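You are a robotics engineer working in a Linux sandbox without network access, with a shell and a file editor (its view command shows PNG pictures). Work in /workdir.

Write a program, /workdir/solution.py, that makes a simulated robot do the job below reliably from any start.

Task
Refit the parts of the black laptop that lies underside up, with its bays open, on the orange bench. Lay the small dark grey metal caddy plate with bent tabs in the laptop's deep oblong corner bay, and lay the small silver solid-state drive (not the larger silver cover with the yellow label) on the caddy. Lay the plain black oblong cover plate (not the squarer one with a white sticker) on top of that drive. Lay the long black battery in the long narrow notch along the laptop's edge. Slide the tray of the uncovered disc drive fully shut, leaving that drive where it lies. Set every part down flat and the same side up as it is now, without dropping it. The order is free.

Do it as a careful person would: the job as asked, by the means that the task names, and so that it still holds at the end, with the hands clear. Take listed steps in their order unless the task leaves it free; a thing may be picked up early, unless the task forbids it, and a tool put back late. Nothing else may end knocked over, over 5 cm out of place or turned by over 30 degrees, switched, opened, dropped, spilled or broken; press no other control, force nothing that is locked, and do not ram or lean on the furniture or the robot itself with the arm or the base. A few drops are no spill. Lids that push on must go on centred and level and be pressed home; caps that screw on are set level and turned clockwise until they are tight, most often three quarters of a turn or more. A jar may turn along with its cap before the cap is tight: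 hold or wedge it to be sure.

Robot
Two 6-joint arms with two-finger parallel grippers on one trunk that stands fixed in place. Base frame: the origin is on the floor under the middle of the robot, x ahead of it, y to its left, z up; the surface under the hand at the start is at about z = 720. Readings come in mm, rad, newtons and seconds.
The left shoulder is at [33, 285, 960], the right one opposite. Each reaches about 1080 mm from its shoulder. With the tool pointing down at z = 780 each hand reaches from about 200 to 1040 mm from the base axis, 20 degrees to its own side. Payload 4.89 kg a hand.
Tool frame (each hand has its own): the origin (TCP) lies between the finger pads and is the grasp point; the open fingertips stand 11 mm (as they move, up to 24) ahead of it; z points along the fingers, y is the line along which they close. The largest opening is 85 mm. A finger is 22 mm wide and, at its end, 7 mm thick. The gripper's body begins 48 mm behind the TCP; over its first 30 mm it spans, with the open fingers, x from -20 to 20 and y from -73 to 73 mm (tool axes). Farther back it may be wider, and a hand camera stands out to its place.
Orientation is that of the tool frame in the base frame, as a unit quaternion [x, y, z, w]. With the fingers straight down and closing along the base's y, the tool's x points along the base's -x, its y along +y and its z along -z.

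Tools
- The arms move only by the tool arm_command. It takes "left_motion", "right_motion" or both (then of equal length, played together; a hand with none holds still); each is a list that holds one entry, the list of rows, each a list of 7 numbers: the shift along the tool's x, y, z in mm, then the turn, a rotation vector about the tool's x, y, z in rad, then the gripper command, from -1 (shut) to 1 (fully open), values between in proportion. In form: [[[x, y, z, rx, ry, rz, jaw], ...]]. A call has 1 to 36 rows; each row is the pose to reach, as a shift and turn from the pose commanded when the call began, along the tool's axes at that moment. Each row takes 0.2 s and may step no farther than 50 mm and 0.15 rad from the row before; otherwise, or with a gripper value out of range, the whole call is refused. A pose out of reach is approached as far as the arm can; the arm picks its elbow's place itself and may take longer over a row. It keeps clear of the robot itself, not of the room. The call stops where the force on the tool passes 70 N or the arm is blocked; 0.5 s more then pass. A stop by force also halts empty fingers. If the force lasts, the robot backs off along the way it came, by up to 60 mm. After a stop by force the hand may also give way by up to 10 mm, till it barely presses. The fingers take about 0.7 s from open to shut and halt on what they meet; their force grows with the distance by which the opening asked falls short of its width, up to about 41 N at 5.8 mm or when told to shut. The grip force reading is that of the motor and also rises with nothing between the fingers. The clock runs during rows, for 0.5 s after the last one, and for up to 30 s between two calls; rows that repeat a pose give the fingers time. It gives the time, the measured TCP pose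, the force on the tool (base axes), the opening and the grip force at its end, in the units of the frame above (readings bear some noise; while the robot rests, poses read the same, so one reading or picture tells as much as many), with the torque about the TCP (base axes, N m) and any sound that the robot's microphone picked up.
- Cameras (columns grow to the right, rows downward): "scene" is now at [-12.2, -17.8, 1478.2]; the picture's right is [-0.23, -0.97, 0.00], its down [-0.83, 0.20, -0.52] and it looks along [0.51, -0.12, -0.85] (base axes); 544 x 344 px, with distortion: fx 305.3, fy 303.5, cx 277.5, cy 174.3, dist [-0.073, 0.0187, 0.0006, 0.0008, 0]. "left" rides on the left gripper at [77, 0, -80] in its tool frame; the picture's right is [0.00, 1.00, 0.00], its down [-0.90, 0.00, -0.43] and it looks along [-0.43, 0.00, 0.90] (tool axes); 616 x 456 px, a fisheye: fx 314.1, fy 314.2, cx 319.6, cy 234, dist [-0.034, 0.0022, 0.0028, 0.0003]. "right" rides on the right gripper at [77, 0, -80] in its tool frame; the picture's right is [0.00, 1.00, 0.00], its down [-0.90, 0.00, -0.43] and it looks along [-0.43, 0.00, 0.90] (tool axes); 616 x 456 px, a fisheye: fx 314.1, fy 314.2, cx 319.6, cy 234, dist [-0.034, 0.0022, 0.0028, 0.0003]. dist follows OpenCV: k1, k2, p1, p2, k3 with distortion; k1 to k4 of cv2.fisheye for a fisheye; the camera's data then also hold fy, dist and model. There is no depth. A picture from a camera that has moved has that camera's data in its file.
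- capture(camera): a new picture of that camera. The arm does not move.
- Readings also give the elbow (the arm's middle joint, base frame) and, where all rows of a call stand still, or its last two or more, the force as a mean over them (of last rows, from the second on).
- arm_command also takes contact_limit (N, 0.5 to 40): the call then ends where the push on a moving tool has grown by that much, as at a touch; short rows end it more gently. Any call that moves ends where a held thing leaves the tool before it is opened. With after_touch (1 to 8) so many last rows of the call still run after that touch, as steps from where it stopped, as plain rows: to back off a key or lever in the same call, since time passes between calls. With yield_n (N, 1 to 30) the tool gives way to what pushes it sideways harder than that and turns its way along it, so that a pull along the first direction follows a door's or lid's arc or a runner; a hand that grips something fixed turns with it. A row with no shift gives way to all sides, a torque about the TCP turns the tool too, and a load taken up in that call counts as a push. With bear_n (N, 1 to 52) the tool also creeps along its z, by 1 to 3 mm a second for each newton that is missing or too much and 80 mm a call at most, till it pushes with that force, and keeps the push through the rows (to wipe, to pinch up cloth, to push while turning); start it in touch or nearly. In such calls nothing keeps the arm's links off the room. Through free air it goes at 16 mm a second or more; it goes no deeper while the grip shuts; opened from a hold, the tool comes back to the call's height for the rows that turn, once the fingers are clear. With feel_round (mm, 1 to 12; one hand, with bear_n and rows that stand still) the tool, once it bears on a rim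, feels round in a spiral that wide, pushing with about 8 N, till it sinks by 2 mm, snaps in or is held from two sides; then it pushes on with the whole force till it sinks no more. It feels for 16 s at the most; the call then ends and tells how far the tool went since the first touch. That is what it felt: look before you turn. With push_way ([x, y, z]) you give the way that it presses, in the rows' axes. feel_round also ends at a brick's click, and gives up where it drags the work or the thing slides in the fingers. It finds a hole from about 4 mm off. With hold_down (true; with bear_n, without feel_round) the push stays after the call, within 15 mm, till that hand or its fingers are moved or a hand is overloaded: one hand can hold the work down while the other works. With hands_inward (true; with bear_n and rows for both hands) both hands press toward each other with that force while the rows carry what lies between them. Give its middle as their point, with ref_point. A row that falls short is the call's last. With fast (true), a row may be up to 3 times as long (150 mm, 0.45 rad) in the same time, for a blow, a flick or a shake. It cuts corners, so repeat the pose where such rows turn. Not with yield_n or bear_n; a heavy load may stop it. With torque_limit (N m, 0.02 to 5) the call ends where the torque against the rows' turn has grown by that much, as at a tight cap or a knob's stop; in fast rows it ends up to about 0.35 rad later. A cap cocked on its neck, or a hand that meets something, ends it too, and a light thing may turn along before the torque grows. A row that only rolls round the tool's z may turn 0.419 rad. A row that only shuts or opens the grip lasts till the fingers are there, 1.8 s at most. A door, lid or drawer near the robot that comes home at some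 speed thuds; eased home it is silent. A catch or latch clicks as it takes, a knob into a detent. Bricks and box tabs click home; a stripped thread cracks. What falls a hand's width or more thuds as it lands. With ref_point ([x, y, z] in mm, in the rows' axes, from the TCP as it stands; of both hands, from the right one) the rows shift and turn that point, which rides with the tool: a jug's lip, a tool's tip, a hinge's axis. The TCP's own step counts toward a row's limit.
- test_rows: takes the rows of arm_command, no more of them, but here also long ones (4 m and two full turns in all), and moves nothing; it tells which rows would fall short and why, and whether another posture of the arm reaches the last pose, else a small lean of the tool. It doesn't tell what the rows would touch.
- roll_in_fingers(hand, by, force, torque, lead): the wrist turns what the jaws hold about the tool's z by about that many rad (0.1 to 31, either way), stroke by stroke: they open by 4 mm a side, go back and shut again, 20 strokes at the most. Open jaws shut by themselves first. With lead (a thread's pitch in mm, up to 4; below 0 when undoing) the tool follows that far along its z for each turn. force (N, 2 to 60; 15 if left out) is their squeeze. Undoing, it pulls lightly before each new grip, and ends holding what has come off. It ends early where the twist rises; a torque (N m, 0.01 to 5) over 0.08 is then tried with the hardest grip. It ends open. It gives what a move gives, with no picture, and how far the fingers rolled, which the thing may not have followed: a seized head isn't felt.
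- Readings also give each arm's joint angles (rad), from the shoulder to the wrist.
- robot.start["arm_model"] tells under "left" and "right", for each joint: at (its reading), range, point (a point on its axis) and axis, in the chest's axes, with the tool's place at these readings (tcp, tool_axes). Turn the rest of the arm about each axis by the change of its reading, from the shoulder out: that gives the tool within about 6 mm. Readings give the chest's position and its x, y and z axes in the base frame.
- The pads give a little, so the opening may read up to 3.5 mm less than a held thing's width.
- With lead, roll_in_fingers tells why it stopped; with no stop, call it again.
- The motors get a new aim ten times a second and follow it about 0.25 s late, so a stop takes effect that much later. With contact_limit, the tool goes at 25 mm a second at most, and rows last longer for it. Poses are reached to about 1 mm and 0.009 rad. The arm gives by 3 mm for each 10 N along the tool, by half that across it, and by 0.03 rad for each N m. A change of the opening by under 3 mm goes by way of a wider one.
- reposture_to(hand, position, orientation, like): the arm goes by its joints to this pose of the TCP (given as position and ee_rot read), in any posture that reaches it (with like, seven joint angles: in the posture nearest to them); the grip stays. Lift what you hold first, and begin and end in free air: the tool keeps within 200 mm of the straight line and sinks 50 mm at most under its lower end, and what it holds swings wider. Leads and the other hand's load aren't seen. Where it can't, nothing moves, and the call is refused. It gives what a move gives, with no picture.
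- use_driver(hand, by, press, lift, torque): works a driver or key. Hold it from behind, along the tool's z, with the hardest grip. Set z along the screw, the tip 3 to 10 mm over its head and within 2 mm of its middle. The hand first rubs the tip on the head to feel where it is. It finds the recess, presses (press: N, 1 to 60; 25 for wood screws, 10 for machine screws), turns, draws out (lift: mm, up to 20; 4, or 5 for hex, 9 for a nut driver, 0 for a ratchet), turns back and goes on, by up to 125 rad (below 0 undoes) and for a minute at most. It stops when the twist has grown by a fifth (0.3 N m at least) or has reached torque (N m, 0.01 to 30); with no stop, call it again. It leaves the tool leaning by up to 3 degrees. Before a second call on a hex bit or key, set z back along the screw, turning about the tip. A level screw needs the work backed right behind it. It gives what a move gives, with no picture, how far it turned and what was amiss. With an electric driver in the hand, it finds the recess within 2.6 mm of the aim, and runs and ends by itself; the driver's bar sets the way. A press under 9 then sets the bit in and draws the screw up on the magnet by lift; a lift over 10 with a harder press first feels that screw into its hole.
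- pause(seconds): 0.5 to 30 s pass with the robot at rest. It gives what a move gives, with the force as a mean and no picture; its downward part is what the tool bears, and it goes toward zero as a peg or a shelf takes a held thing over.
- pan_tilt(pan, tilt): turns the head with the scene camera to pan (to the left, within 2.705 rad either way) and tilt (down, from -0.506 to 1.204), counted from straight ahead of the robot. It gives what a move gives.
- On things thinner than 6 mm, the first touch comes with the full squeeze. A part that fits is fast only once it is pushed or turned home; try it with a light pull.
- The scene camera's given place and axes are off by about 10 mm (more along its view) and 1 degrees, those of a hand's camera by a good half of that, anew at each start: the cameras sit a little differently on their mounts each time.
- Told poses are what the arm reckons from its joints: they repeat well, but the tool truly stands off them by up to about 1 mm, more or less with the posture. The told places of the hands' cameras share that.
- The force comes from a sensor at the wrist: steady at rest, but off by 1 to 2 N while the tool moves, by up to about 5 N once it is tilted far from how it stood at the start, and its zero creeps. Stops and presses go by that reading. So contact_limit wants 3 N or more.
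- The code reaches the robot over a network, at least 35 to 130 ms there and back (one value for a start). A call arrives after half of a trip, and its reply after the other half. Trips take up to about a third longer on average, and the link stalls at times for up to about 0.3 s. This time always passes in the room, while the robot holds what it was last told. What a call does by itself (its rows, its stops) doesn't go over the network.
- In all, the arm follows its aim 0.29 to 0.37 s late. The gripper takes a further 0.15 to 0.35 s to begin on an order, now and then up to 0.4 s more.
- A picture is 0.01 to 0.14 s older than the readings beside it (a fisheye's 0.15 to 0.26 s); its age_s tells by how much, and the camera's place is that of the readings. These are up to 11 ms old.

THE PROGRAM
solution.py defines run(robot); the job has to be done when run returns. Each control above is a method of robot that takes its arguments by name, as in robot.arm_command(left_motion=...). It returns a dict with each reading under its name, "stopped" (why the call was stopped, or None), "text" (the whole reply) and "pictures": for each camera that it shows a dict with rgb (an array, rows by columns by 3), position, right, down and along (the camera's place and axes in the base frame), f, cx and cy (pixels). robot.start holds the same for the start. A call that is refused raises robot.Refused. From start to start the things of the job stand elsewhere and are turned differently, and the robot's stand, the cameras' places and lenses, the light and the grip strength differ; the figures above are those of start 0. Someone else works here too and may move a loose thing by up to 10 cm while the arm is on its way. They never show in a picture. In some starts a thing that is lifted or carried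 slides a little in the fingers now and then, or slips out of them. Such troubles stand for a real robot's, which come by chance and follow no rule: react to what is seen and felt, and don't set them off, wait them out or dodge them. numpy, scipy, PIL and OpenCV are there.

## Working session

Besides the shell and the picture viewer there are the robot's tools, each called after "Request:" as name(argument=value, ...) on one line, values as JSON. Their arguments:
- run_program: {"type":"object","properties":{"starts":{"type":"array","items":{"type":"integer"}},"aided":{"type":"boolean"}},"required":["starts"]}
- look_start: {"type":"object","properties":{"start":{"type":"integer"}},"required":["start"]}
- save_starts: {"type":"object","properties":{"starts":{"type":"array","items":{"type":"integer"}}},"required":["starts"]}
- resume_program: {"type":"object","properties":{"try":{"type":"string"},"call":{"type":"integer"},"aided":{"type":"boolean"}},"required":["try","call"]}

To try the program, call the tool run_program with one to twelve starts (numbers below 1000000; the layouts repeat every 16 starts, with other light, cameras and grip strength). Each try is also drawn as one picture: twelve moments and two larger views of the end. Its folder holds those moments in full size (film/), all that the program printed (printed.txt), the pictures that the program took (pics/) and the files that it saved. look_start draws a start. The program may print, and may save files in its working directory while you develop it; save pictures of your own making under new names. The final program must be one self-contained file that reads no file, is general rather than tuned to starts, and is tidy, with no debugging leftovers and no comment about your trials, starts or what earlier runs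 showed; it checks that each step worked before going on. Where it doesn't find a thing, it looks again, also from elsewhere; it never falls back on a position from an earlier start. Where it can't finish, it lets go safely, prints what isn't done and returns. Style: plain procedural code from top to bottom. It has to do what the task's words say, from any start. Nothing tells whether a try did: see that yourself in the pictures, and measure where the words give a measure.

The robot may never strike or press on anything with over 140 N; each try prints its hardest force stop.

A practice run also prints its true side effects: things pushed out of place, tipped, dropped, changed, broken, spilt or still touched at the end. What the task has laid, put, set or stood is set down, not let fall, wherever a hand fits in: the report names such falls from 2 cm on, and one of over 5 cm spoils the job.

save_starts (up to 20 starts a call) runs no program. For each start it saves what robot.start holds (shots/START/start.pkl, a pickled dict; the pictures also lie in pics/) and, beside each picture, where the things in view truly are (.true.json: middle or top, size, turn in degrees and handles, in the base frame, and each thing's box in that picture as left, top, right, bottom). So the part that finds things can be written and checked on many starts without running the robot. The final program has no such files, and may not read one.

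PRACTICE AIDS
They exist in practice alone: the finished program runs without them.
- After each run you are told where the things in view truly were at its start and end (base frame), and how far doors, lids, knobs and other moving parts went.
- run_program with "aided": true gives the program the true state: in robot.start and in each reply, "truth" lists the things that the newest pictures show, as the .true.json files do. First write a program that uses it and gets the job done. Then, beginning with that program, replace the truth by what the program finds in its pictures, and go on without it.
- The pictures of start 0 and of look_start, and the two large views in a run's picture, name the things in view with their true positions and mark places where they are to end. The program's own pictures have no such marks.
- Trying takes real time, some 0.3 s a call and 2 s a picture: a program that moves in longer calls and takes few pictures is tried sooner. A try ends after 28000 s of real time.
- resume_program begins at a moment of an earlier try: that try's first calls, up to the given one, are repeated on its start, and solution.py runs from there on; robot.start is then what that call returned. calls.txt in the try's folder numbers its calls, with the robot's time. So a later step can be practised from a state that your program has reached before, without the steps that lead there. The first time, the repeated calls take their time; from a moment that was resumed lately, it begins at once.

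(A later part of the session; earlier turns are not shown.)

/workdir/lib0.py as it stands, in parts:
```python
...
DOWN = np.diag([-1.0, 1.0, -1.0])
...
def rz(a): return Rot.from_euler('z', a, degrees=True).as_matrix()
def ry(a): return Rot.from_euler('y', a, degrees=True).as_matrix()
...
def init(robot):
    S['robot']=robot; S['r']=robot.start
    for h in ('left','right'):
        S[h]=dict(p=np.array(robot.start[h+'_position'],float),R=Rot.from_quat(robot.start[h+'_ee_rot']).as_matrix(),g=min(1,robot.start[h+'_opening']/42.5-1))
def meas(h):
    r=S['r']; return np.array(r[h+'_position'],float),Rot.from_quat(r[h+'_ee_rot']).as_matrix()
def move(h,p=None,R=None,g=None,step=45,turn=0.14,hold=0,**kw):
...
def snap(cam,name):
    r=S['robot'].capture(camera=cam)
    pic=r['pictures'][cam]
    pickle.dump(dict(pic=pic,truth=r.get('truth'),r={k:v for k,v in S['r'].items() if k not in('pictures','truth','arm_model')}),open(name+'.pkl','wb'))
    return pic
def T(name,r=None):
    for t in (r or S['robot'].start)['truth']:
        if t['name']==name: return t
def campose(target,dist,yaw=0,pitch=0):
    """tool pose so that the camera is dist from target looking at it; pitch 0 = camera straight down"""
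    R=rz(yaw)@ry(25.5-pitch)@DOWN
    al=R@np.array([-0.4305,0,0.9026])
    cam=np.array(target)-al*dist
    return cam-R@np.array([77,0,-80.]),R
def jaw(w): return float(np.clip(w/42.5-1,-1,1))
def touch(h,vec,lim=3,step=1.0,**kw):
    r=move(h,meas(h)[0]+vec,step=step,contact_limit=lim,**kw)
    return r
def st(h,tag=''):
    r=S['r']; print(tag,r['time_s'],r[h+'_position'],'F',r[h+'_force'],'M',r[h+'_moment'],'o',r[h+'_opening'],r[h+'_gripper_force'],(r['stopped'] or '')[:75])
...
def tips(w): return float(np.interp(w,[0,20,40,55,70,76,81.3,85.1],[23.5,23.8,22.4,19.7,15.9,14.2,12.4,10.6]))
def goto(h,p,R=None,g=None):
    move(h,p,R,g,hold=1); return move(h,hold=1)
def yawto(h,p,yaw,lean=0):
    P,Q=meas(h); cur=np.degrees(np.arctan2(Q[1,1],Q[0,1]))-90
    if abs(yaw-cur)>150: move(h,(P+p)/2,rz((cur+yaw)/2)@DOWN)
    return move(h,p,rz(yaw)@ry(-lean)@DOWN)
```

```bash
cd /workdir; cat lib0.py > solution.py; cat >> solution.py <<'E'
def wrap(a,c,per=360): return (a-c+per/2)%per-per/2+c
NAMES=('disk caddy','solid-state drive','service cover','laptop battery','disc drive','opened laptop')
KNOWN={}
class Spy:
    def __init__(s,robot): s.robot=robot; s.start=robot.start; s.n=0; s.see(robot.start)
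    def see(s,r):
        for t in r.get('truth',[]):
            if t['name'] in NAMES:
                k=(t['centre'],t['yaw'],t['tilt'])
                if t['name'] not in KNOWN or k!=tuple(KNOWN[t['name']][x] for x in('centre','yaw','tilt')):
                    P=np.array(r['left_position']);Q=Rot.from_quat(r['left_ee_rot']).as_matrix()
                    print('   T',s.n,r['time_s'],t['name'],*k,'inhand',(Q.T@(t['centre']-P)).round(1),r['left_opening'])
            KNOWN[t['name']]=t
    def __getattr__(s,n):
        def f(**kw):
            r=getattr(s.robot,n)(**kw); s.n+=1; s.see(r)
            if r.get('stopped') and 'as much as was asked' not in r['stopped']: print('STOP',s.n,r['stopped'])
            for k in r:
                if 'sound' in k or 'heard' in k: print('SOUND',s.n,k,r[k])
            return r
        return f
def look(h,nm,t,d,yaw,pitch):
    p,R=campose(t,d,yaw,pitch); yawto(h,p,yaw,pitch-25.5); move(h,hold=1); snap(h,nm)
def pick(h,name,tag,w,z0,lean=0,lift=0.2,pre=7):
    t=KNOWN[name]; yaw=wrap(t['yaw']+90,-50,180)
    look(h,tag+'_far',t['centre'],200,yaw,25.5+lean)
    t=KNOWN[name]; yaw=wrap(t['yaw']+90,yaw,180);c=np.array(t['centre'])
    R=rz(yaw)@ry(-lean)@DOWN
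    ext=11*abs(np.sin(np.radians(lean)))
    base=np.r_[c[:2],z0+ext]-R[:,2]*tips(w+pre)
    goto(h,base+[0,0,25],R,jaw(w+pre)); snap(h,tag+'_near')
    move(h,base+[0,0,8])
    touch(h,[0,0,-16],step=0.8); print('   tipz',meas(h)[0][2]-base[2]+z0)
    move(h,meas(h)[0]-R[:,2]*(tips(w-1)-tips(w+pre))+[0,0,lift],R,hold=1)
    move(h,g=-1,hold=5); st(h,'shut')
    move(h,meas(h)[0]+[0,0,10],R,step=3); move(h,np.r_[meas(h)[0][:2],800],step=15,hold=1); st(h,'lifted'); snap(h,tag+'_held')
def run(robot):
    robot=Spy(robot); init(robot)
    h='left'
    bay=np.array(T('laptop disk bay')['top']); EU=rz(5)[:,1]; EV=rz(5)[:,0]
    def L(u,v,z): p=bay+u*EU+v*EV; p[2]=z; return p
    r=move('right',[450,-620,1050])
    snap('scene','scene')
    look(h,'ov1',[400,150,720],380,0,5)
    look(h,'ov2',[400,-150,720],380,-30,10)
    look(h,'cal0',L(100,70,750),330,5,20)
    look(h,'cal1',L(100,50,750),210,95,25)
    look(h,'cal2',L(120,110,750),180,5,35)
    look(h,'cal3',L(140,70,750),210,-85,25)
    look(h,'cal4',L(40,10,750),150,-85,15)
    pick(h,'disk caddy','cad',74,720)
    yawto(h,L(0,0,800),-85); goto(h,L(0,0,790)); snap(h,'cad_over'); move(h,L(0,0,774))
    touch(h,[0,0,-16],step=0.8); st(h,'touch')
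    move(h,g=jaw(80),hold=4); move(h,L(0,0,830),step=15); look(h,'cad_done',L(0,0,745),160,-85,15)
    pick(h,'solid-state drive','ssd',70,742,lean=22,lift=2,pre=10)
    R=rz(-85)@ry(-26)@DOWN
    move(h,L(0,0,800)-R[:,2]*16,R); goto(h,L(0,0,780)-R[:,2]*16); snap(h,'ssd_over'); move(h,L(0,0,766)-R[:,2]*16)
    touch(h,[0,0,-20],step=0.8); st(h,'touch')
    move(h,g=jaw(78),hold=4); move(h,L(0,0,830),step=15); look(h,'ssd_done',L(0,0,745),160,-85,15)
    pick(h,'service cover','cov',76,720)
    yawto(h,L(18,0,800),-85); goto(h,L(18,0,790)); snap(h,'cov_over'); move(h,L(18,0,774))
    touch(h,[0,0,-16],step=0.8); st(h,'touch')
    move(h,g=jaw(82),hold=4); move(h,L(0,0,830),step=15); look(h,'cov_done',L(20,0,750),170,-85,15)
    t=KNOWN['laptop battery']; y=wrap(t['yaw'],-40,180)
    look(h,'bat_far',t['centre'],220,y,20)
    t=KNOWN['laptop battery']; y=wrap(t['yaw'],y,180); flip=wrap(y-t['yaw'],0)
    c=np.array(t['centre'])+rz(t['yaw'])@[0,-4,0]; R=rz(y)@DOWN
    goto(h,np.r_[c[:2],790],R,jaw(60)); snap(h,'bat_near'); goto(h,np.r_[c[:2],734.7+22.3],R,jaw(60)); move(h,g=-1,hold=5); st(h,'shut')
    move(h,np.r_[c[:2],820],step=10,hold=1); st(h,'lifted'); snap(h,'bat_held')
    y=wrap(95+flip,0)
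    yawto(h,L(118,158.5,820),y); goto(h,L(118,158.5,800)); snap(h,'bat_over')
    touch(h,[0,0,-33],step=0.95); st(h,'touch')
    move(h,g=jaw(45),hold=4); move(h,L(118,159,830),step=10); look(h,'bat_done',L(118,155,750),200,y,20)
    look(h,'end',L(100,70,750),270,5,20)
E
```

```text
(no output)
```

Request:
run_program(starts=[16,17,18,19,20,21,22,23], aided=true)

```text
start 16: the program ran to its end; ended at 169 s after 120 calls; force stops 0; side effects: fan is still touched; picture: runs/006_start16/film.png
truly, at the start (base frame, mm): disk caddy middle [266.0, 9.0, 720.0], turned 3.0 degrees; laptop disk bay top [640.0, -74.0, 739.0], turned -85.0 degrees; solid-state drive middle [948.0, 83.0, 747.0], turned -103.0 degrees; laptop battery middle [416.0, -76.0, 730.0], turned 98.0 degrees; laptop battery bay top [783.0, 56.0, 735.0], turned -85.0 degrees; service cover middle [344.0, -287.0, 721.0], turned 160.0 degrees; disc tray middle [653.0, 189.0, 756.0], slid to 60.0 (shut 0.0, open 95.0); driver bit middle [590.0, -312.0, 747.0], turned -87.0 degrees; screw case middle [635.0, -319.0, 750.0], turned -91.0 degrees; laser sled middle [626.0, 197.0, 760.0], slid to 0.0 (shut 0.0, open 16.0); prying pick middle [679.0, -306.0, 745.0], turned -91.0 degrees; drive spindle middle [655.0, 172.0, 760.0], turned to -0.0 degrees (shut 0.0, open 360.0); clear case lid middle [633.0, -400.0, 756.0], turned to 180.0 degrees (shut 0.0, open 180.0); hair dryer cord middle [543.0, -203.0, 726.0]; rosin lump middle [642.0, -393.0, 744.0], turned -90.0 degrees; flat screwdriver middle [715.0, -171.0, 729.0], turned 11.0 degrees
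truly, at the end (base frame, mm): disk caddy middle [238.0, 6.0, 718.0], turned 4.0 degrees; laptop disk bay top [640.0, -74.0, 739.0], turned -85.0 degrees; laptop battery middle [785.0, 56.0, 745.0], turned 95.0 degrees; laptop battery bay top [783.0, 56.0, 735.0], turned -85.0 degrees; service cover middle [638.0, -55.0, 750.0], turned -175.0 degrees; disc tray middle [653.0, 189.0, 756.0], slid to 60.0 (shut 0.0, open 95.0); memory module middle [701.0, 20.0, 746.0], turned -85.0 degrees; disc drive middle [660.0, 110.0, 758.0], turned -85.0 degrees; far memory clip middle [736.0, 18.0, 748.0], turned to 0.0 degrees (shut 0.0, open 4.0); opened laptop middle [696.0, 31.0, 740.0], turned -85.0 degrees; black laptop lid middle [695.0, 31.0, 723.0], turned to -0.0 degrees (shut 0.0, open 125.0); drive spindle middle [655.0, 172.0, 760.0], turned to 0.0 degrees (shut 0.0, open 360.0); floor fan vanes middle [250.0, -635.0, 990.0], turned to 0.4 degrees (shut 0.0, open 180.0); laser sled middle [626.0, 197.0, 760.0], slid to 0.0 (shut 0.0, open 16.0); mains tester middle [672.0, -161.0, 727.0], turned 5.0 degrees; flat screwdriver middle [715.0, -171.0, 729.0], turned 11.0 degrees
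truly, parts that move: disc tray slides from 0 (shut) to 95 (open) mm: 60 at the start, 60 to 60 on the way, 60 at the end; laser sled slides from 0 (shut) to 16 (open) mm: 0 at the start, 0 to 0 on the way, 0 at the end; drive spindle turns from 0 (shut) to 360 (open) degrees: -0 at the start, -0 to -0 on the way, 0 at the end; clear case lid turns from 0 (shut) to 180 (open) degrees: 180 at the start, 180 to 180 on the way, 180 at the end; floor fan vanes turns from 0 (shut) to 180 (open) degrees: -0.3 at the start, -0.3 to 0.4 on the way, 0.4 at the end; zero knob turns from -90 (shut) to 90 (open) degrees: -0 at the start, -0 to -0 on the way, -0 at the end; range dial turns from 0 (shut) to 330 (open) degrees: -0 at the start, -0 to -0 on the way, -0 at the end; near memory clip turns from 0 (shut) to 4 (open) degrees: 0 at the start, 0 to 0 on the way, -0 at the end
, 765.0] -176.0 4 inhand [-0.  -0.5 16.3] 70.4
   T 67 94.3 solid-state drive [639.0, -74.0, 757.0] -176.0 4 inhand [ 0.  -0.7 16.5] 70.4
touch 94.3 [639.1, -66.7, 771.8] F [-0.5, 1.7, 0.0] M [-0.29, 0.0, 0.01] o 70.4 34.8 stopped in row 15 (left hand): the force on the tool changed by as much as 
   T 68 96.5 solid-state drive [639.0, -73.0, 742.0] -176.0 0 inhand [ 7.6 -0.7 29.5] 78.0
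   tipz 720.3052631578947
   T 82 114.6 service cover [344.0, -287.0, 722.0] 160.0 0 inhand [ 0.4  0.1 12.8] 75.9
shut 114.6 [343.7, -287.3, 734.8] F [1.0, 0.1, -0.8] M [-0.03, 0.15, -0.01] o 75.9 35.1 
   T 83 116.1 service cover [344.0, -287.0, 732.0] 160.0 0 inhand [ 0.4  0.1 13.1] 75.9
   T 84 117.9 service cover [343.0, -287.0, 786.0] 160.0 1 inhand [ 0.  -0.6 13.6] 75.9
lifted 117.9 [343.5, -287.3, 799.6] F [0.6, 0.7, -0.4] M [-0.1, 0.07, -0.02] o 75.9 34.7 
   T 86 120.5 service cover [638.0, -56.0, 786.0] -175.0 0 inhand [-0.1 -0.1 13. ] 75.9
   T 87 121.7 service cover [638.0, -56.0, 776.0] -175.0 1 inhand [-0.2 -0.1 13.6] 75.9
   T 88 122.8 service cover [639.0, -56.0, 777.0] -175.0 0 inhand [ 0.7  0.2 13. ] 75.9
   T 90 123.9 service cover [638.0, -55.0, 761.0] -175.0 0 inhand [ 0.5 -0.4 12.8] 75.9
   T 91 127.2 service cover [638.0, -55.0, 753.0] -175.0 0 inhand [ 0.7 -0.2 13.7] 75.9
touch 127.2 [638.3, -55.7, 766.7] F [0.1, -0.1, 1.3] M [0.03, 0.08, 0.02] o 75.9 34.5 stopped in row 14 (left hand): the force on the tool changed by as much as 
   T 92 129.4 service cover [638.0, -55.0, 750.0] -175.0 4 inhand [ 0.7 -0.2 16.6] 82.1
   T 105 144.2 laptop battery [417.0, -76.0, 730.0] 98.0 0 inhand [-0.5 -3.4 27. ] 41.6
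shut 144.2 [420.4, -74.9, 757.0] F [0.4, -0.9, -0.1] M [0.11, -0.04, -0.04] o 41.6 35.1 
   T 106 146.6 laptop battery [417.0, -77.0, 793.0] 98.0 1 inhand [-1.  -2.8 26.9] 41.6
lifted 146.6 [419.6, -75.8, 819.9] F [0.3, 0.3, -3.1] M [-0.05, 0.04, -0.02] o 41.6 34.7 
   T 108 149.2 laptop battery [785.0, 57.0, 793.0] 95.0 0 inhand [-0.6 -2.2 26.8] 41.6
   T 109 150.4 laptop battery [784.0, 56.0, 773.0] 95.0 0 inhand [-1.1 -3.5 26.8] 41.6
   T 110 151.5 laptop battery [785.0, 56.0, 773.0] 95.0 0 inhand [-1.2 -2.6 26.9] 41.6
   T 112 158.7 laptop battery [786.0, 56.0, 745.0] 95.0 1 inhand [-0.9 -2.4 27.4] 41.6
touch 158.7 [788.2, 57.2, 772.4] F [0.1, 0.8, -2.1] M [-0.17, 0.04, 0.0] o 41.6 33.9 stopped in row 32 (left hand): the force on the tool changed by as much as 
   T 113 160.6 laptop battery [785.0, 56.0, 745.0] 95.0 0 inhand [-0.8 -3.5 27.4] 45.3

start 17: the program crashed; ended at 143 s after 107 calls; force stops 0; side effects: laptop battery is still touched; picture: runs/006_start17/film.png
truly, at the start (base frame, mm): disk caddy middle [274.0, 15.0, 723.0], turned -127.0 degrees; laptop disk bay top [590.0, -124.0, 739.0], turned -85.0 degrees; solid-state drive middle [898.0, 33.0, 747.0], turned -103.0 degrees; laptop battery middle [380.0, -63.0, 730.0], turned -90.0 degrees; laptop battery bay top [733.0, 6.0, 735.0], turned -85.0 degrees; service cover middle [375.0, -348.0, 721.0], turned -60.0 degrees; disc tray middle [603.0, 139.0, 756.0], slid to 60.0 (shut 0.0, open 95.0); zero knob middle [604.0, 308.0, 755.0], turned to -0.0 degrees (shut -90.0, open 90.0); range dial middle [587.0, 352.0, 756.0], turned to -0.0 degrees (shut 0.0, open 330.0); red meter plug middle [551.0, 316.0, 758.0], turned -102.0 degrees; test lead middle [607.0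, 364.0, 748.0]; multimeter middle [623.0, 343.0, 737.0], turned -102.0 degrees; black meter plug middle [568.0, 396.0, 758.0], turned -102.0 degrees; laser sled middle [576.0, 147.0, 760.0], slid to 0.0 (shut 0.0, open 16.0); red heat switch middle [788.0, 252.0, 764.0], turned to -14.0 degrees (shut -14.0, open 14.0); jack socket middle [718.0, 334.0, 726.0], turned -120.0 degrees
truly, at the end (base frame, mm): laptop disk bay top [590.0, -124.0, 739.0], turned -85.0 degrees; solid-state drive middle [589.0, -124.0, 748.0], turned -176.0 degrees; laptop battery middle [379.0, -62.0, 792.0], turned -89.0 degrees; laptop battery bay top [733.0, 6.0, 735.0], turned -85.0 degrees; service cover middle [588.0, -106.0, 753.0], turned -175.0 degrees; disc tray middle [603.0, 139.0, 756.0], slid to 60.0 (shut 0.0, open 95.0); hair dryer cord middle [493.0, -253.0, 726.0]; near memory clip middle [617.0, -38.0, 748.0], turned to 0.0 degrees (shut 0.0, open 4.0); disc drive middle [610.0, 60.0, 758.0], turned -85.0 degrees; floor fan vanes middle [183.0, -664.0, 990.0], turned to 0.0 degrees (shut 0.0, open 180.0); mains tester middle [622.0, -211.0, 727.0], turned 5.0 degrees; opened laptop middle [646.0, -19.0, 740.0], turned -85.0 degrees; memory module middle [651.0, -30.0, 746.0], turned -85.0 degrees; black laptop lid middle [645.0, -19.0, 723.0], turned to -0.0 degrees (shut 0.0, open 125.0); laser sled middle [576.0, 147.0, 760.0], slid to 0.0 (shut 0.0, open 16.0); flat screwdriver middle [665.0, -221.0, 729.0], turned 11.0 degrees
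truly, parts that move: disc tray slides from 0 (shut) to 95 (open) mm: 60 at the start, 60 to 60 on the way, 60 at the end; zero knob turns from -90 (shut) to 90 (open) degrees: -0 at the start, -0 to -0 on the way, -0 at the end; range dial turns from 0 (shut) to 330 (open) degrees: -0 at the start, -0 to -0 on the way, -0 at the end; laser sled slides from 0 (shut) to 16 (open) mm: 0 at the start, 0 to 0 on the way, 0 at the end; red heat switch turns from -14 (shut) to 14 (open) degrees: -14 at the start, -14 to -14 on the way, -14 at the end; floor fan vanes turns from 0 (shut) to 180 (open) degrees: 0 at the start, 0 to 0 on the way, 0 at the end; drive spindle turns from 0 (shut) to 360 (open) degrees: -0 at the start, -0 to -0 on the way, 0 at the end; clear case lid turns from 0 (shut) to 180 (open) degrees: 180 at the start, 180 to 180 on the way, 180 at the end
): the force on the tool changed by as much as 
   T 68 92.8 solid-state drive [589.0, -124.0, 748.0] -176.0 0 inhand [ 4.2 -0.  25.4] 78.1
   tipz 721.3052631578947
   T 82 111.7 service cover [375.0, -348.0, 722.0] -60.0 0 inhand [ 0.5  0.1 14.8] 75.9
shut 111.7 [375.5, -347.9, 736.8] F [-0.9, -0.9, 1.8] M [0.1, -0.2, -0.01] o 75.9 34.8 
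   T 83 113.2 service cover [374.0, -348.0, 731.0] -60.0 0 inhand [ 1.4  0.3 15.1] 75.9
   T 84 114.9 service cover [374.0, -348.0, 785.0] -60.0 0 inhand [ 1.3  0.2 14.8] 75.9
lifted 114.9 [375.2, -347.5, 799.8] F [-0.3, -0.4, 0.1] M [0.06, -0.03, 0.01] o 75.9 34.3 
   T 86 118.7 service cover [588.0, -105.0, 785.0] -175.0 0 inhand [ 0.7 -0.4 15.5] 75.9
   T 87 119.8 service cover [588.0, -106.0, 775.0] -175.0 0 inhand [ 0.6 -0.7 14.8] 75.9
   T 88 120.9 service cover [588.0, -105.0, 775.0] -175.0 0 inhand [ 0.6 -0.7 14.6] 75.9
   T 90 122.0 service cover [587.0, -107.0, 760.0] -175.0 0 inhand [-0.  -0.6 14.4] 75.9
   T 91 124.8 service cover [587.0, -106.0, 754.0] -175.0 0 inhand [ 0.4 -0.5 14.6] 75.9
touch 124.8 [587.5, -106.3, 768.6] F [0.1, -0.5, 1.1] M [0.03, 0.02, 0.01] o 75.9 34.8 stopped in row 11 (left hand): the force on the tool changed by as much as 
   T 92 126.9 service cover [588.0, -106.0, 753.0] -175.0 0 inhand [ 0.6 -0.5 15.8] 82.5
   T 105 140.5 laptop battery [379.0, -63.0, 730.0] -90.0 0 inhand [ 1.   2.7 27.6] 41.6
shut 140.5 [376.2, -64.0, 757.6] F [1.6, 0.2, 3.3] M [0.21, -0.32, -0.1] o 41.6 34.6 
   T 106 142.8 laptop battery [379.0, -62.0, 791.0] -89.0 1 inhand [ 0.5  2.8 28. ] 41.6
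lifted 142.8 [376.4, -62.5, 819.0] F [-0.5, 0.0, -3.2] M [0.0, -0.05, -0.01] o 41.6 34.4 
Traceback (most recent call last):
  File "solution.py", line 133, in run
    move(h,np.r_[c[:2],820],step=10,hold=1); st(h,'lifted'); snap(h,'bat_held')
                                                             ~~~~^^^^^^^^^^^^^^
  File "solution.py", line 34, in snap
    r=S['robot'].capture(camera=cam)
  File "solution.py", line 80, in f
    r=getattr(s.robot,n)(**kw); s.n+=1; s.see(r)
                                        ~~~~~^^^
  File "solution.py", line 75, in see
    P=np.array(r['left_position']);Q=Rot.from_quat(r['left_ee_rot']).as_matrix()
               ~^^^^^^^^^^^^^^^^^
KeyError: 'left_position'

start 18: the program ran to its end; ended at 181 s after 123 calls; force stops 0; side effects: fan is still touched; picture: runs/006_start18/film.png
truly, at the start (base frame, mm): disk caddy middle [350.0, 262.0, 723.0], turned -89.0 degrees; laptop disk bay top [640.0, -74.0, 739.0], turned -85.0 degrees; solid-state drive middle [948.0, 83.0, 747.0], turned -103.0 degrees; laptop battery middle [399.0, -225.0, 730.0], turned -93.0 degrees; laptop battery bay top [783.0, 56.0, 735.0], turned -85.0 degrees; service cover middle [286.0, -199.0, 721.0], turned 152.0 degrees; disc tray middle [653.0, 189.0, 756.0], slid to 60.0 (shut 0.0, open 95.0); zero knob middle [654.0, 358.0, 755.0], turned to -0.0 degrees (shut -90.0, open 90.0); red meter plug middle [601.0, 366.0, 758.0], turned -102.0 degrees; range dial middle [637.0, 402.0, 756.0], turned to -0.0 degrees (shut 0.0, open 330.0); test lead middle [657.0, 414.0, 748.0]; multimeter middle [673.0, 393.0, 737.0], turned -102.0 degrees; black meter plug middle [618.0, 446.0, 758.0], turned -102.0 degrees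; laser sled middle [626.0, 197.0, 760.0], slid to 0.0 (shut 0.0, open 16.0); red heat switch middle [838.0, 302.0, 764.0], turned to -14.0 degrees (shut -14.0, open 14.0); drive spindle middle [655.0, 172.0, 760.0], turned to -0.0 degrees (shut 0.0, open 360.0)
truly, at the end (base frame, mm): laptop disk bay top [640.0, -74.0, 739.0], turned -85.0 degrees; solid-state drive middle [640.0, -74.0, 748.0], turned -175.0 degrees; laptop battery middle [786.0, 58.0, 745.0], turned 95.0 degrees; laptop battery bay top [783.0, 56.0, 735.0], turned -85.0 degrees; service cover middle [638.0, -55.0, 753.0], turned -175.0 degrees; disc tray middle [653.0, 189.0, 756.0], slid to 60.0 (shut 0.0, open 95.0); memory module middle [701.0, 20.0, 746.0], turned -85.0 degrees; disc drive middle [660.0, 110.0, 758.0], turned -85.0 degrees; far memory clip middle [736.0, 18.0, 748.0], turned to 0.0 degrees (shut 0.0, open 4.0); opened laptop middle [696.0, 31.0, 740.0], turned -85.0 degrees; black laptop lid middle [695.0, 31.0, 723.0], turned to -0.0 degrees (shut 0.0, open 125.0); drive spindle middle [655.0, 172.0, 760.0], turned to 0.0 degrees (shut 0.0, open 360.0); floor fan vanes middle [252.0, -638.0, 990.0], turned to 0.5 degrees (shut 0.0, open 180.0); laser sled middle [626.0, 197.0, 760.0], slid to 0.0 (shut 0.0, open 16.0); mains tester middle [672.0, -161.0, 727.0], turned 5.0 degrees; flat screwdriver middle [715.0, -171.0, 729.0], turned 11.0 degrees
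truly, parts that move: disc tray slides from 0 (shut) to 95 (open) mm: 60 at the start, 60 to 60 on the way, 60 at the end; zero knob turns from -90 (shut) to 90 (open) degrees: -0 at the start, -0 to -0 on the way, -0 at the end; range dial turns from 0 (shut) to 330 (open) degrees: -0 at the start, -0 to -0 on the way, -0 at the end; laser sled slides from 0 (shut) to 16 (open) mm: 0 at the start, 0 to 0 on the way, 0 at the end; red heat switch turns from -14 (shut) to 14 (open) degrees: -14 at the start, -14 to -14 on the way, -14 at the end; drive spindle turns from 0 (shut) to 360 (open) degrees: -0 at the start, -0 to -0 on the way, 0 at the end; floor fan vanes turns from 0 (shut) to 180 (open) degrees: -0.3 at the start, -0.3 to 0.5 on the way, 0.5 at the end; near memory clip turns from 0 (shut) to 4 (open) degrees: 0 at the start, 0 to 0 on the way, 0 at the end
hand [ 0.6  0.6 17. ] 70.1
   T 67 92.6 solid-state drive [641.0, -74.0, 756.0] -175.0 4 inhand [ 0.7  0.8 17. ] 70.1
touch 92.6 [639.6, -67.2, 771.5] F [-0.9, 1.2, 0.7] M [-0.14, -0.08, -0.01] o 70.1 43.3 stopped in row 14 (left hand): the force on the tool changed by as much as 
   T 68 94.7 solid-state drive [640.0, -73.0, 748.0] -175.0 0 inhand [ 5.2  0.7 23.4] 78.1
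   tipz 720.1052631578948
   T 82 112.6 service cover [287.0, -199.0, 722.0] 152.0 0 inhand [ 0.9  0.4 13.4] 76.0
shut 112.6 [286.3, -199.6, 735.4] F [0.7, -0.3, -0.3] M [0.02, 0.11, -0.01] o 76.0 42.9 
   T 83 114.1 service cover [287.0, -199.0, 731.0] 152.0 0 inhand [ 0.9  0.6 13.6] 76.0
   T 84 115.8 service cover [287.0, -199.0, 786.0] 152.0 0 inhand [ 0.8  0.8 13.9] 76.0
lifted 115.8 [286.0, -199.3, 799.9] F [-0.3, -0.5, -0.4] M [0.07, -0.05, -0.02] o 76.0 42.6 
   T 86 118.4 service cover [639.0, -57.0, 787.0] -175.0 1 inhand [ 0.3  0.2 14.3] 76.0
   T 87 119.5 service cover [639.0, -56.0, 776.0] -175.0 0 inhand [ 0.2  0.3 13.7] 76.0
   T 88 120.7 service cover [639.0, -56.0, 776.0] -175.0 1 inhand [ 0.2  0.2 14.2] 76.0
   T 90 121.7 service cover [638.0, -55.0, 760.0] -175.0 0 inhand [ 0.4  0.2 13.7] 76.0
   T 91 124.6 disk caddy [639.0, -74.0, 742.0] -174.0 0 inhand [-18.3  -0.5  25. ] 76.0
   T 91 124.6 solid-state drive [640.0, -74.0, 748.0] -175.0 0 inhand [-18.4   0.5  19. ] 76.0
   T 91 124.6 service cover [638.0, -55.0, 753.0] -175.0 0 inhand [ 0.7  0.3 14.1] 76.0
touch 124.6 [637.8, -55.8, 767.1] F [-0.3, 0.4, 2.1] M [-0.13, 0.01, -0.01] o 76.0 42.7 stopped in row 12 (left hand): the force on the tool changed by as much as 
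shut 140.7 [395.1, -224.3, 757.0] F [1.2, -0.1, 1.1] M [-0.05, 0.25, -0.06] o 41.5 43.7 
   T 106 143.0 laptop battery [399.0, -225.0, 793.0] -93.0 1 inhand [-0.2  3.8 27.3] 41.5
lifted 143.0 [395.4, -224.8, 820.3] F [-0.1, -0.7, -3.1] M [0.11, -0.01, -0.02] o 41.5 43.6 
   T 108 146.2 laptop battery [592.0, -82.0, 794.0] 1.0 0 inhand [-0.4  2.9 26.4] 41.5
   T 109 149.3 laptop battery [785.0, 58.0, 792.0] 95.0 0 inhand [-0.5  3.1 27.1] 41.5
   T 110 150.4 laptop battery [784.0, 58.0, 773.0] 95.0 0 inhand [-0.3  2.7 27.3] 41.5
   T 111 151.6 laptop battery [785.0, 57.0, 773.0] 95.0 0 inhand [-0.3  3.2 27.1] 41.5
   T 113 158.9 laptop battery [786.0, 58.0, 745.0] 95.0 0 inhand [-1.1  2.  26.9] 41.5
touch 158.9 [788.1, 57.0, 771.9] F [0.1, -0.4, -1.7] M [0.05, 0.0, 0.01] o 41.5 43.8 stopped in row 33 (left hand): the force on the tool changed by as much as

start 19: the program crashed; ended at 122 s after 89 calls; force stops 0; side effects: service cover is still touched; fan is still touched; picture: runs/006_start19/film.png
truly, at the start (base frame, mm): disk caddy middle [311.0, 162.0, 723.0], turned 142.0 degrees; laptop disk bay top [640.0, -124.0, 739.0], turned -85.0 degrees; solid-state drive middle [948.0, 33.0, 747.0], turned -103.0 degrees; laptop battery middle [382.0, -120.0, 730.0], turned -176.0 degrees; laptop battery bay top [783.0, 6.0, 735.0], turned -85.0 degrees; service cover middle [309.0, -298.0, 721.0], turned 102.0 degrees; disc tray middle [653.0, 139.0, 756.0], slid to 60.0 (shut 0.0, open 95.0); range dial middle [637.0, 352.0, 756.0], turned to -0.0 degrees (shut 0.0, open 330.0); zero knob middle [654.0, 308.0, 755.0], turned to -0.0 degrees (shut -90.0, open 90.0); test lead middle [657.0, 364.0, 748.0]; black meter plug middle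 [618.0, 396.0, 758.0], turned -102.0 degrees; multimeter middle [673.0, 343.0, 737.0], turned -102.0 degrees; red meter plug middle [601.0, 316.0, 758.0], turned -102.0 degrees; test probe middle [716.0, 422.0, 733.0], turned -6.0 degrees; test probe middle [783.0, 399.0, 741.0], turned -59.0 degrees; jack socket middle [768.0, 334.0, 726.0], turned -120.0 degrees
truly, at the end (base frame, mm): laptop disk bay top [640.0, -124.0, 739.0], turned -85.0 degrees; solid-state drive middle [640.0, -124.0, 748.0], turned -175.0 degrees; laptop battery middle [382.0, -120.0, 730.0], turned -176.0 degrees; laptop battery bay top [783.0, 6.0, 735.0], turned -85.0 degrees; service cover middle [639.0, -106.0, 775.0], turned 5.0 degrees; disc tray middle [653.0, 139.0, 756.0], slid to 60.0 (shut 0.0, open 95.0); near memory clip middle [667.0, -38.0, 748.0], turned to 0.0 degrees (shut 0.0, open 4.0); memory module middle [701.0, -30.0, 746.0], turned -85.0 degrees; opened laptop middle [696.0, -19.0, 740.0], turned -85.0 degrees; black laptop lid middle [695.0, -19.0, 723.0], turned to -0.0 degrees (shut 0.0, open 125.0); mains tester middle [672.0, -211.0, 727.0], turned 5.0 degrees; far memory clip middle [736.0, -32.0, 748.0], turned to 0.0 degrees (shut 0.0, open 4.0); flat screwdriver middle [715.0, -221.0, 729.0], turned 11.0 degrees; disc drive middle [660.0, 60.0, 758.0], turned -85.0 degrees; hair dryer cord middle [543.0, -253.0, 726.0]; floor fan vanes middle [237.0, -668.0, 990.0], turned to 0.1 degrees (shut 0.0, open 180.0)
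truly, parts that move: disc tray slides from 0 (shut) to 95 (open) mm: 60 at the start, 60 to 60 on the way, 60 at the end; range dial turns from 0 (shut) to 330 (open) degrees: -0 at the start, -0 to -0 on the way, -0 at the end; zero knob turns from -90 (shut) to 90 (open) degrees: -0 at the start, -0 to -0 on the way, -0 at the end; floor fan vanes turns from 0 (shut) to 180 (open) degrees: -0.1 at the start, -0.1 to 0.1 on the way, 0.1 at the end; laser sled slides from 0 (shut) to 16 (open) mm: 0 at the start, 0 to 0 on the way, 0 at the end; drive spindle turns from 0 (shut) to 360 (open) degrees: -0 at the start, -0 to -0 on the way, -0 at the end; clear case lid turns from 0 (shut) to 180 (open) degrees: 180 at the start, 180 to 180 on the way, 180 at the end; black laptop lid turns from 0 (shut) to 125 (open) degrees: -0 at the start, -0 to -0 on the way, -0 at the end
 M [0.14, 0.02, 0.04] o 70.4 29.6 
   T 59 82.0 solid-state drive [948.0, 33.0, 758.0] -103.0 6 inhand [-0.1  0.3 16.2] 70.4
   T 60 83.3 solid-state drive [948.0, 33.0, 784.0] -103.0 6 inhand [-0.1  0.4 16.9] 70.4
lifted 83.3 [941.8, 34.1, 799.7] F [-0.3, -0.8, -0.5] M [0.09, -0.04, 0.02] o 70.4 29.9 
   T 62 86.0 solid-state drive [640.0, -125.0, 798.0] -175.0 5 inhand [ 0.1  0.4 16.8] 70.4
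   T 63 87.1 solid-state drive [641.0, -124.0, 779.0] -175.0 5 inhand [ 0.8  0.2 16.5] 70.4
   T 64 88.2 solid-state drive [641.0, -124.0, 780.0] -175.0 5 inhand [-0.2  0.5 16.4] 70.4
   T 66 89.2 solid-state drive [640.0, -124.0, 766.0] -175.0 5 inhand [-0.1  0.9 16.2] 70.4
   T 67 92.5 solid-state drive [640.0, -124.0, 758.0] -175.0 5 inhand [ 0.   0.4 16.1] 70.4
touch 92.5 [639.0, -117.0, 772.5] F [-0.9, -1.3, 1.9] M [0.29, -0.1, 0.07] o 70.4 29.4 stopped in row 13 (left hand): the force on the tool changed by as much as 
   T 68 94.8 solid-state drive [640.0, -124.0, 748.0] -175.0 0 inhand [ 4.4  0.4 25.1] 78.0
   tipz 720.8052631578947
shut 112.9 [309.2, -298.1, 736.4] F [-0.5, 0.2, 2.6] M [0.0, 0.14, -0.05] o 76.0 29.3 
   T 83 114.4 service cover [309.0, -298.0, 730.0] 102.0 0 inhand [-0.  -0.1 14.9] 76.0
   T 84 115.9 service cover [309.0, -298.0, 774.0] 102.0 0 inhand [-0.1 -0.3 14.9] 76.0
lifted 115.9 [308.9, -297.7, 788.9] F [-0.1, -0.3, -0.2] M [0.06, -0.03, -0.01] o 76.0 28.9 
   T 86 119.3 service cover [639.0, -105.0, 785.0] 5.0 0 inhand [ 0.1  0.8 15.4] 76.0
   T 87 120.4 service cover [639.0, -106.0, 775.0] 5.0 0 inhand [-0.   0.5 14.9] 76.0
   T 88 121.5 service cover [639.0, -105.0, 775.0] 5.0 1 inhand [ 1.   0.6 15. ] 76.0
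Traceback (most recent call last):
  File "solution.py", line 125, in run
    yawto(h,L(18,0,800),-85); goto(h,L(18,0,790)); snap(h,'cov_over'); move(h,L(18,0,774))
                                                   ~~~~^^^^^^^^^^^^^^
  File "solution.py", line 34, in snap
    r=S['robot'].capture(camera=cam)
  File "solution.py", line 80, in f
    r=getattr(s.robot,n)(**kw); s.n+=1; s.see(r)
                                        ~~~~~^^^
  File "solution.py", line 75, in see
    P=np.array(r['left_position']);Q=Rot.from_quat(r['left_ee_rot']).as_matrix()
               ~^^^^^^^^^^^^^^^^^
KeyError: 'left_position'

start 20: the program crashed; ended at 122 s after 89 calls; force stops 0; side effects: service cover is still touched; picture: runs/006_start20/film.png
truly, at the start (base frame, mm): disk caddy middle [276.0, 124.0, 723.0], turned 5.0 degrees; laptop disk bay top [590.0, -74.0, 739.0], turned -85.0 degrees; solid-state drive middle [898.0, 83.0, 747.0], turned -103.0 degrees; laptop battery middle [366.0, -146.0, 730.0], turned -49.0 degrees; laptop battery bay top [733.0, 56.0, 735.0], turned -85.0 degrees; service cover middle [345.0, -319.0, 721.0], turned 86.0 degrees; disc tray middle [603.0, 189.0, 756.0], slid to 60.0 (shut 0.0, open 95.0); screw case middle [585.0, -319.0, 750.0], turned -91.0 degrees; prying pick middle [629.0, -306.0, 745.0], turned -91.0 degrees; driver bit middle [540.0, -312.0, 747.0], turned -87.0 degrees; zero knob middle [604.0, 358.0, 755.0], turned to -0.0 degrees (shut -90.0, open 90.0); red meter plug middle [551.0, 366.0, 758.0], turned -102.0 degrees; flat screwdriver middle [665.0, -171.0, 729.0], turned 11.0 degrees; range dial middle [587.0, 402.0, 756.0], turned to -0.0 degrees (shut 0.0, open 330.0); mains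 tester middle [622.0, -161.0, 727.0], turned 5.0 degrees; clear case lid middle [583.0, -400.0, 756.0], turned to 180.0 degrees (shut 0.0, open 180.0)
truly, at the end (base frame, mm): laptop disk bay top [590.0, -74.0, 739.0], turned -85.0 degrees; solid-state drive middle [589.0, -75.0, 748.0], turned -175.0 degrees; laptop battery middle [366.0, -146.0, 730.0], turned -49.0 degrees; laptop battery bay top [733.0, 56.0, 735.0], turned -85.0 degrees; service cover middle [589.0, -55.0, 776.0], turned 5.0 degrees; disc tray middle [603.0, 189.0, 756.0], slid to 60.0 (shut 0.0, open 95.0); near memory clip middle [617.0, 12.0, 748.0], turned to 0.0 degrees (shut 0.0, open 4.0); memory module middle [651.0, 20.0, 746.0], turned -85.0 degrees; opened laptop middle [646.0, 31.0, 740.0], turned -85.0 degrees; black laptop lid middle [645.0, 31.0, 723.0], turned to -0.0 degrees (shut 0.0, open 125.0); mains tester middle [622.0, -161.0, 727.0], turned 5.0 degrees; far memory clip middle [686.0, 18.0, 748.0], turned to 0.0 degrees (shut 0.0, open 4.0); flat screwdriver middle [665.0, -171.0, 729.0], turned 11.0 degrees; disc drive middle [610.0, 110.0, 758.0], turned -85.0 degrees; hair dryer cord middle [493.0, -203.0, 726.0]; drive spindle middle [605.0, 172.0, 760.0], turned to 0.0 degrees (shut 0.0, open 360.0)
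truly, parts that move: disc tray slides from 0 (shut) to 95 (open) mm: 60 at the start, 60 to 60 on the way, 60 at the end; zero knob turns from -90 (shut) to 90 (open) degrees: -0 at the start, -0 to -0 on the way, -0 at the end; range dial turns from 0 (shut) to 330 (open) degrees: -0 at the start, -0 to -0 on the way, -0 at the end; clear case lid turns from 0 (shut) to 180 (open) degrees: 180 at the start, 180 to 180 on the way, 180 at the end; laser sled slides from 0 (shut) to 16 (open) mm: 0 at the start, 0 to 0 on the way, 0 at the end; drive spindle turns from 0 (shut) to 360 (open) degrees: -0 at the start, -0 to -0 on the way, 0 at the end; red heat switch turns from -14 (shut) to 14 (open) degrees: -14 at the start, -14 to -14 on the way, -14 at the end; floor fan vanes turns from 0 (shut) to 180 (open) degrees: 0 at the start, 0 to 0 on the way, 0 at the end
0, 757.0] -103.0 3 inhand [-0.6  0.  16.4] 70.1
   T 60 82.7 solid-state drive [899.0, 83.0, 784.0] -103.0 3 inhand [-0.9  0.  16.6] 70.1
lifted 82.7 [892.1, 84.5, 799.1] F [-0.8, 0.3, -1.0] M [-0.03, -0.16, -0.02] o 70.1 41.6 
   T 62 85.5 solid-state drive [589.0, -74.0, 801.0] -175.0 3 inhand [-0.3 -0.4 16.3] 70.1
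   T 63 86.7 solid-state drive [590.0, -74.0, 781.0] -175.0 3 inhand [-0.6 -0.  15.6] 70.1
   T 64 87.8 solid-state drive [590.0, -76.0, 780.0] -175.0 3 inhand [-0.8  0.1 16.9] 70.1
   T 66 88.9 solid-state drive [591.0, -74.0, 766.0] -175.0 3 inhand [-0.4  0.7 15.7] 70.1
   T 67 92.2 solid-state drive [591.0, -75.0, 757.0] -175.0 3 inhand [-1.   0.4 16.5] 70.1
touch 92.2 [589.9, -66.9, 771.4] F [-0.5, 1.0, 0.4] M [-0.17, -0.13, 0.03] o 70.1 41.5 stopped in row 14 (left hand): the force on the tool changed by as much as 
   T 68 94.3 solid-state drive [589.0, -75.0, 748.0] -175.0 0 inhand [ 3.  -1.6 24.5] 78.1
   tipz 720.3052631578947
   T 82 113.0 service cover [344.0, -320.0, 721.0] 86.0 0 inhand [ 0.  -0.5 14.7] 76.0
shut 113.0 [344.0, -319.6, 735.7] F [0.6, 0.8, 2.8] M [-0.03, 0.09, -0.01] o 76.0 41.0 
   T 83 114.5 service cover [344.0, -319.0, 730.0] 86.0 1 inhand [ 0.2  0.  14.8] 76.0
   T 84 116.3 service cover [344.0, -320.0, 786.0] 86.0 0 inhand [ 0.  -0.4 14.1] 76.0
lifted 116.3 [344.1, -319.6, 800.1] F [0.0, 0.1, -0.6] M [-0.02, -0.03, -0.01] o 76.0 41.0 
   T 86 119.3 service cover [587.0, -55.0, 787.0] 5.0 0 inhand [-0.3 -0.2 14.4] 76.0
   T 87 120.5 service cover [588.0, -56.0, 775.0] 5.0 0 inhand [ 0.4 -0.1 14.8] 76.0
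   T 88 121.6 service cover [589.0, -56.0, 776.0] 5.0 0 inhand [-0.8 -0.  14.1] 76.0
Traceback (most recent call last):
  File "solution.py", line 125, in run
    yawto(h,L(18,0,800),-85); goto(h,L(18,0,790)); snap(h,'cov_over'); move(h,L(18,0,774))
                                                   ~~~~^^^^^^^^^^^^^^
  File "solution.py", line 34, in snap
    r=S['robot'].capture(camera=cam)
  File "solution.py", line 80, in f
    r=getattr(s.robot,n)(**kw); s.n+=1; s.see(r)
                                        ~~~~~^^^
  File "solution.py", line 75, in see
    P=np.array(r['left_position']);Q=Rot.from_quat(r['left_ee_rot']).as_matrix()
               ~^^^^^^^^^^^^^^^^^
KeyError: 'left_position'

start 21: the program ran to its end; ended at 165 s after 120 calls; force stops 0; side effects: fan is still touched; picture: runs/006_start21/film.png
truly, at the start (base frame, mm): disk caddy middle [375.0, 67.0, 723.0], turned -32.0 degrees; laptop disk bay top [640.0, -74.0, 739.0], turned -85.0 degrees; solid-state drive middle [948.0, 83.0, 747.0], turned -103.0 degrees; laptop battery middle [334.0, -99.0, 730.0], turned -159.0 degrees; laptop battery bay top [783.0, 56.0, 735.0], turned -85.0 degrees; service cover middle [406.0, -286.0, 721.0], turned 96.0 degrees; disc tray middle [653.0, 189.0, 756.0], slid to 60.0 (shut 0.0, open 95.0); zero knob middle [654.0, 358.0, 755.0], turned to -0.0 degrees (shut -90.0, open 90.0); laser sled middle [626.0, 197.0, 760.0], slid to 0.0 (shut 0.0, open 16.0); drive spindle middle [655.0, 172.0, 760.0], turned to -0.0 degrees (shut 0.0, open 360.0); red meter plug middle [601.0, 366.0, 758.0], turned -102.0 degrees; driver bit middle [590.0, -312.0, 747.0], turned -87.0 degrees; range dial middle [637.0, 402.0, 756.0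], turned to -0.0 degrees (shut 0.0, open 330.0); screw case middle [635.0, -319.0, 750.0], turned -91.0 degrees; red heat switch middle [838.0, 302.0, 764.0], turned to -14.0 degrees (shut -14.0, open 14.0); test lead middle [657.0, 414.0, 748.0]
truly, at the end (base frame, mm): laptop disk bay top [640.0, -74.0, 739.0], turned -85.0 degrees; solid-state drive middle [640.0, -74.0, 748.0], turned -175.0 degrees; laptop battery middle [785.0, 58.0, 745.0], turned 95.0 degrees; laptop battery bay top [783.0, 56.0, 735.0], turned -85.0 degrees; service cover middle [639.0, -55.0, 753.0], turned 5.0 degrees; disc tray middle [653.0, 189.0, 756.0], slid to 60.0 (shut 0.0, open 95.0); memory module middle [701.0, 20.0, 746.0], turned -85.0 degrees; disc drive middle [660.0, 110.0, 758.0], turned -85.0 degrees; far memory clip middle [736.0, 18.0, 748.0], turned to 0.0 degrees (shut 0.0, open 4.0); opened laptop middle [696.0, 31.0, 740.0], turned -85.0 degrees; black laptop lid middle [695.0, 31.0, 723.0], turned to -0.0 degrees (shut 0.0, open 125.0); drive spindle middle [655.0, 172.0, 760.0], turned to 0.0 degrees (shut 0.0, open 360.0); floor fan vanes middle [246.0, -629.0, 990.0], turned to 0.2 degrees (shut 0.0, open 180.0); laser sled middle [626.0, 197.0, 760.0], slid to 0.0 (shut 0.0, open 16.0); mains tester middle [672.0, -161.0, 727.0], turned 5.0 degrees; flat screwdriver middle [715.0, -171.0, 729.0], turned 11.0 degrees
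truly, parts that move: disc tray slides from 0 (shut) to 95 (open) mm: 60 at the start, 60 to 60 on the way, 60 at the end; zero knob turns from -90 (shut) to 90 (open) degrees: -0 at the start, -0 to -0 on the way, -0 at the end; laser sled slides from 0 (shut) to 16 (open) mm: 0 at the start, 0 to 0 on the way, 0 at the end; drive spindle turns from 0 (shut) to 360 (open) degrees: -0 at the start, -0 to -0 on the way, 0 at the end; range dial turns from 0 (shut) to 330 (open) degrees: -0 at the start, -0 to -0 on the way, -0 at the end; red heat switch turns from -14 (shut) to 14 (open) degrees: -14 at the start, -14 to -14 on the way, -14 at the end; floor fan vanes turns from 0 (shut) to 180 (open) degrees: -0.3 at the start, -0.3 to 0.2 on the way, 0.2 at the end; white blower switch turns from -14 (shut) to 14 (open) degrees: -14 at the start, -14 to -14 on the way, -14 at the end
 1.1, -1.2] M [-0.18, -0.07, -0.04] o 70.0 35.9 
   T 62 82.1 solid-state drive [640.0, -73.0, 801.0] -175.0 3 inhand [-0.2  0.5 16.1] 70.0
   T 63 83.2 solid-state drive [640.0, -74.0, 780.0] -175.0 3 inhand [-0.   0.3 15.7] 70.0
   T 66 85.3 solid-state drive [640.0, -74.0, 767.0] -175.0 3 inhand [-0.2 -0.3 15.8] 70.0
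   T 67 88.9 solid-state drive [640.0, -74.0, 758.0] -175.0 3 inhand [-0.1  0.  15.5] 70.0
touch 88.9 [639.4, -67.2, 771.9] F [0.2, -0.3, 0.6] M [0.0, -0.07, -0.02] o 70.0 36.9 stopped in row 15 (left hand): the force on the tool changed by as much as 
   T 68 91.0 solid-state drive [640.0, -74.0, 748.0] -175.0 0 inhand [ 4.3  0.  24.5] 77.9
   tipz 720.4052631578948
   T 82 109.2 service cover [405.0, -286.0, 721.0] 96.0 0 inhand [ 0.4  0.3 14. ] 76.0
shut 109.2 [405.4, -286.3, 735.0] F [0.0, 0.4, 0.1] M [-0.05, -0.03, -0.01] o 76.0 36.4 
   T 83 110.8 service cover [406.0, -286.0, 731.0] 96.0 0 inhand [-0.5  0.1 13.9] 76.0
   T 84 112.4 service cover [406.0, -286.0, 787.0] 96.0 0 inhand [-0.2  0.1 13.1] 76.0
lifted 112.4 [405.8, -286.1, 800.1] F [0.1, 0.0, -0.4] M [0.0, 0.02, -0.02] o 76.0 36.3 
   T 86 115.6 service cover [639.0, -55.0, 787.0] 5.0 0 inhand [ 0.9  0.4 12.9] 76.0
   T 87 116.7 service cover [639.0, -55.0, 776.0] 5.0 0 inhand [ 1.2  0.4 13.7] 76.0
   T 88 117.8 service cover [638.0, -55.0, 777.0] 5.0 0 inhand [ 1.5  0.2 13.5] 76.0
   T 90 118.7 service cover [639.0, -55.0, 760.0] 5.0 0 inhand [ 1.   0.5 13.9] 76.0
   T 91 121.9 service cover [639.0, -55.0, 753.0] 5.0 0 inhand [ 0.9  0.6 13.6] 76.0
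touch 121.9 [638.4, -56.0, 766.6] F [0.0, 0.1, 0.9] M [-0.05, 0.0, 0.01] o 76.0 36.8 stopped in row 13 (left hand): the force on the tool changed by as much as 
   T 105 139.1 laptop battery [334.0, -98.0, 730.0] -159.0 0 inhand [-0.3 -2.8 27. ] 41.6
shut 139.1 [332.8, -95.5, 757.0] F [-0.2, 1.0, 1.1] M [0.08, -0.25, 0.11] o 41.6 36.7 
   T 106 141.4 laptop battery [333.0, -97.0, 793.0] -159.0 0 inhand [ 0.3 -2.4 26.7] 41.6
lifted 141.4 [332.6, -94.6, 819.7] F [0.5, 0.0, -3.2] M [-0.01, 0.06, -0.02] o 41.6 36.9 
   T 108 145.0 laptop battery [785.0, 55.0, 795.0] 95.0 0 inhand [ 1.  -3.3 27.4] 41.6
   T 109 146.1 laptop battery [785.0, 58.0, 773.0] 95.0 0 inhand [ 1.1 -2.8 27.1] 41.6
   T 112 154.4 laptop battery [785.0, 58.0, 745.0] 95.0 0 inhand [ 0.6 -2.5 27.2] 41.6
touch 154.4 [787.6, 57.6, 772.2] F [-0.6, 0.5, -1.1] M [-0.22, -0.04, -0.06] o 41.6 36.9 stopped in row 33 (left hand): the force on the tool changed by as much as

start 22: the program ran to its end; ended at 165 s after 120 calls; force stops 0; side effects: fan is still touched; picture: runs/006_start22/film.png
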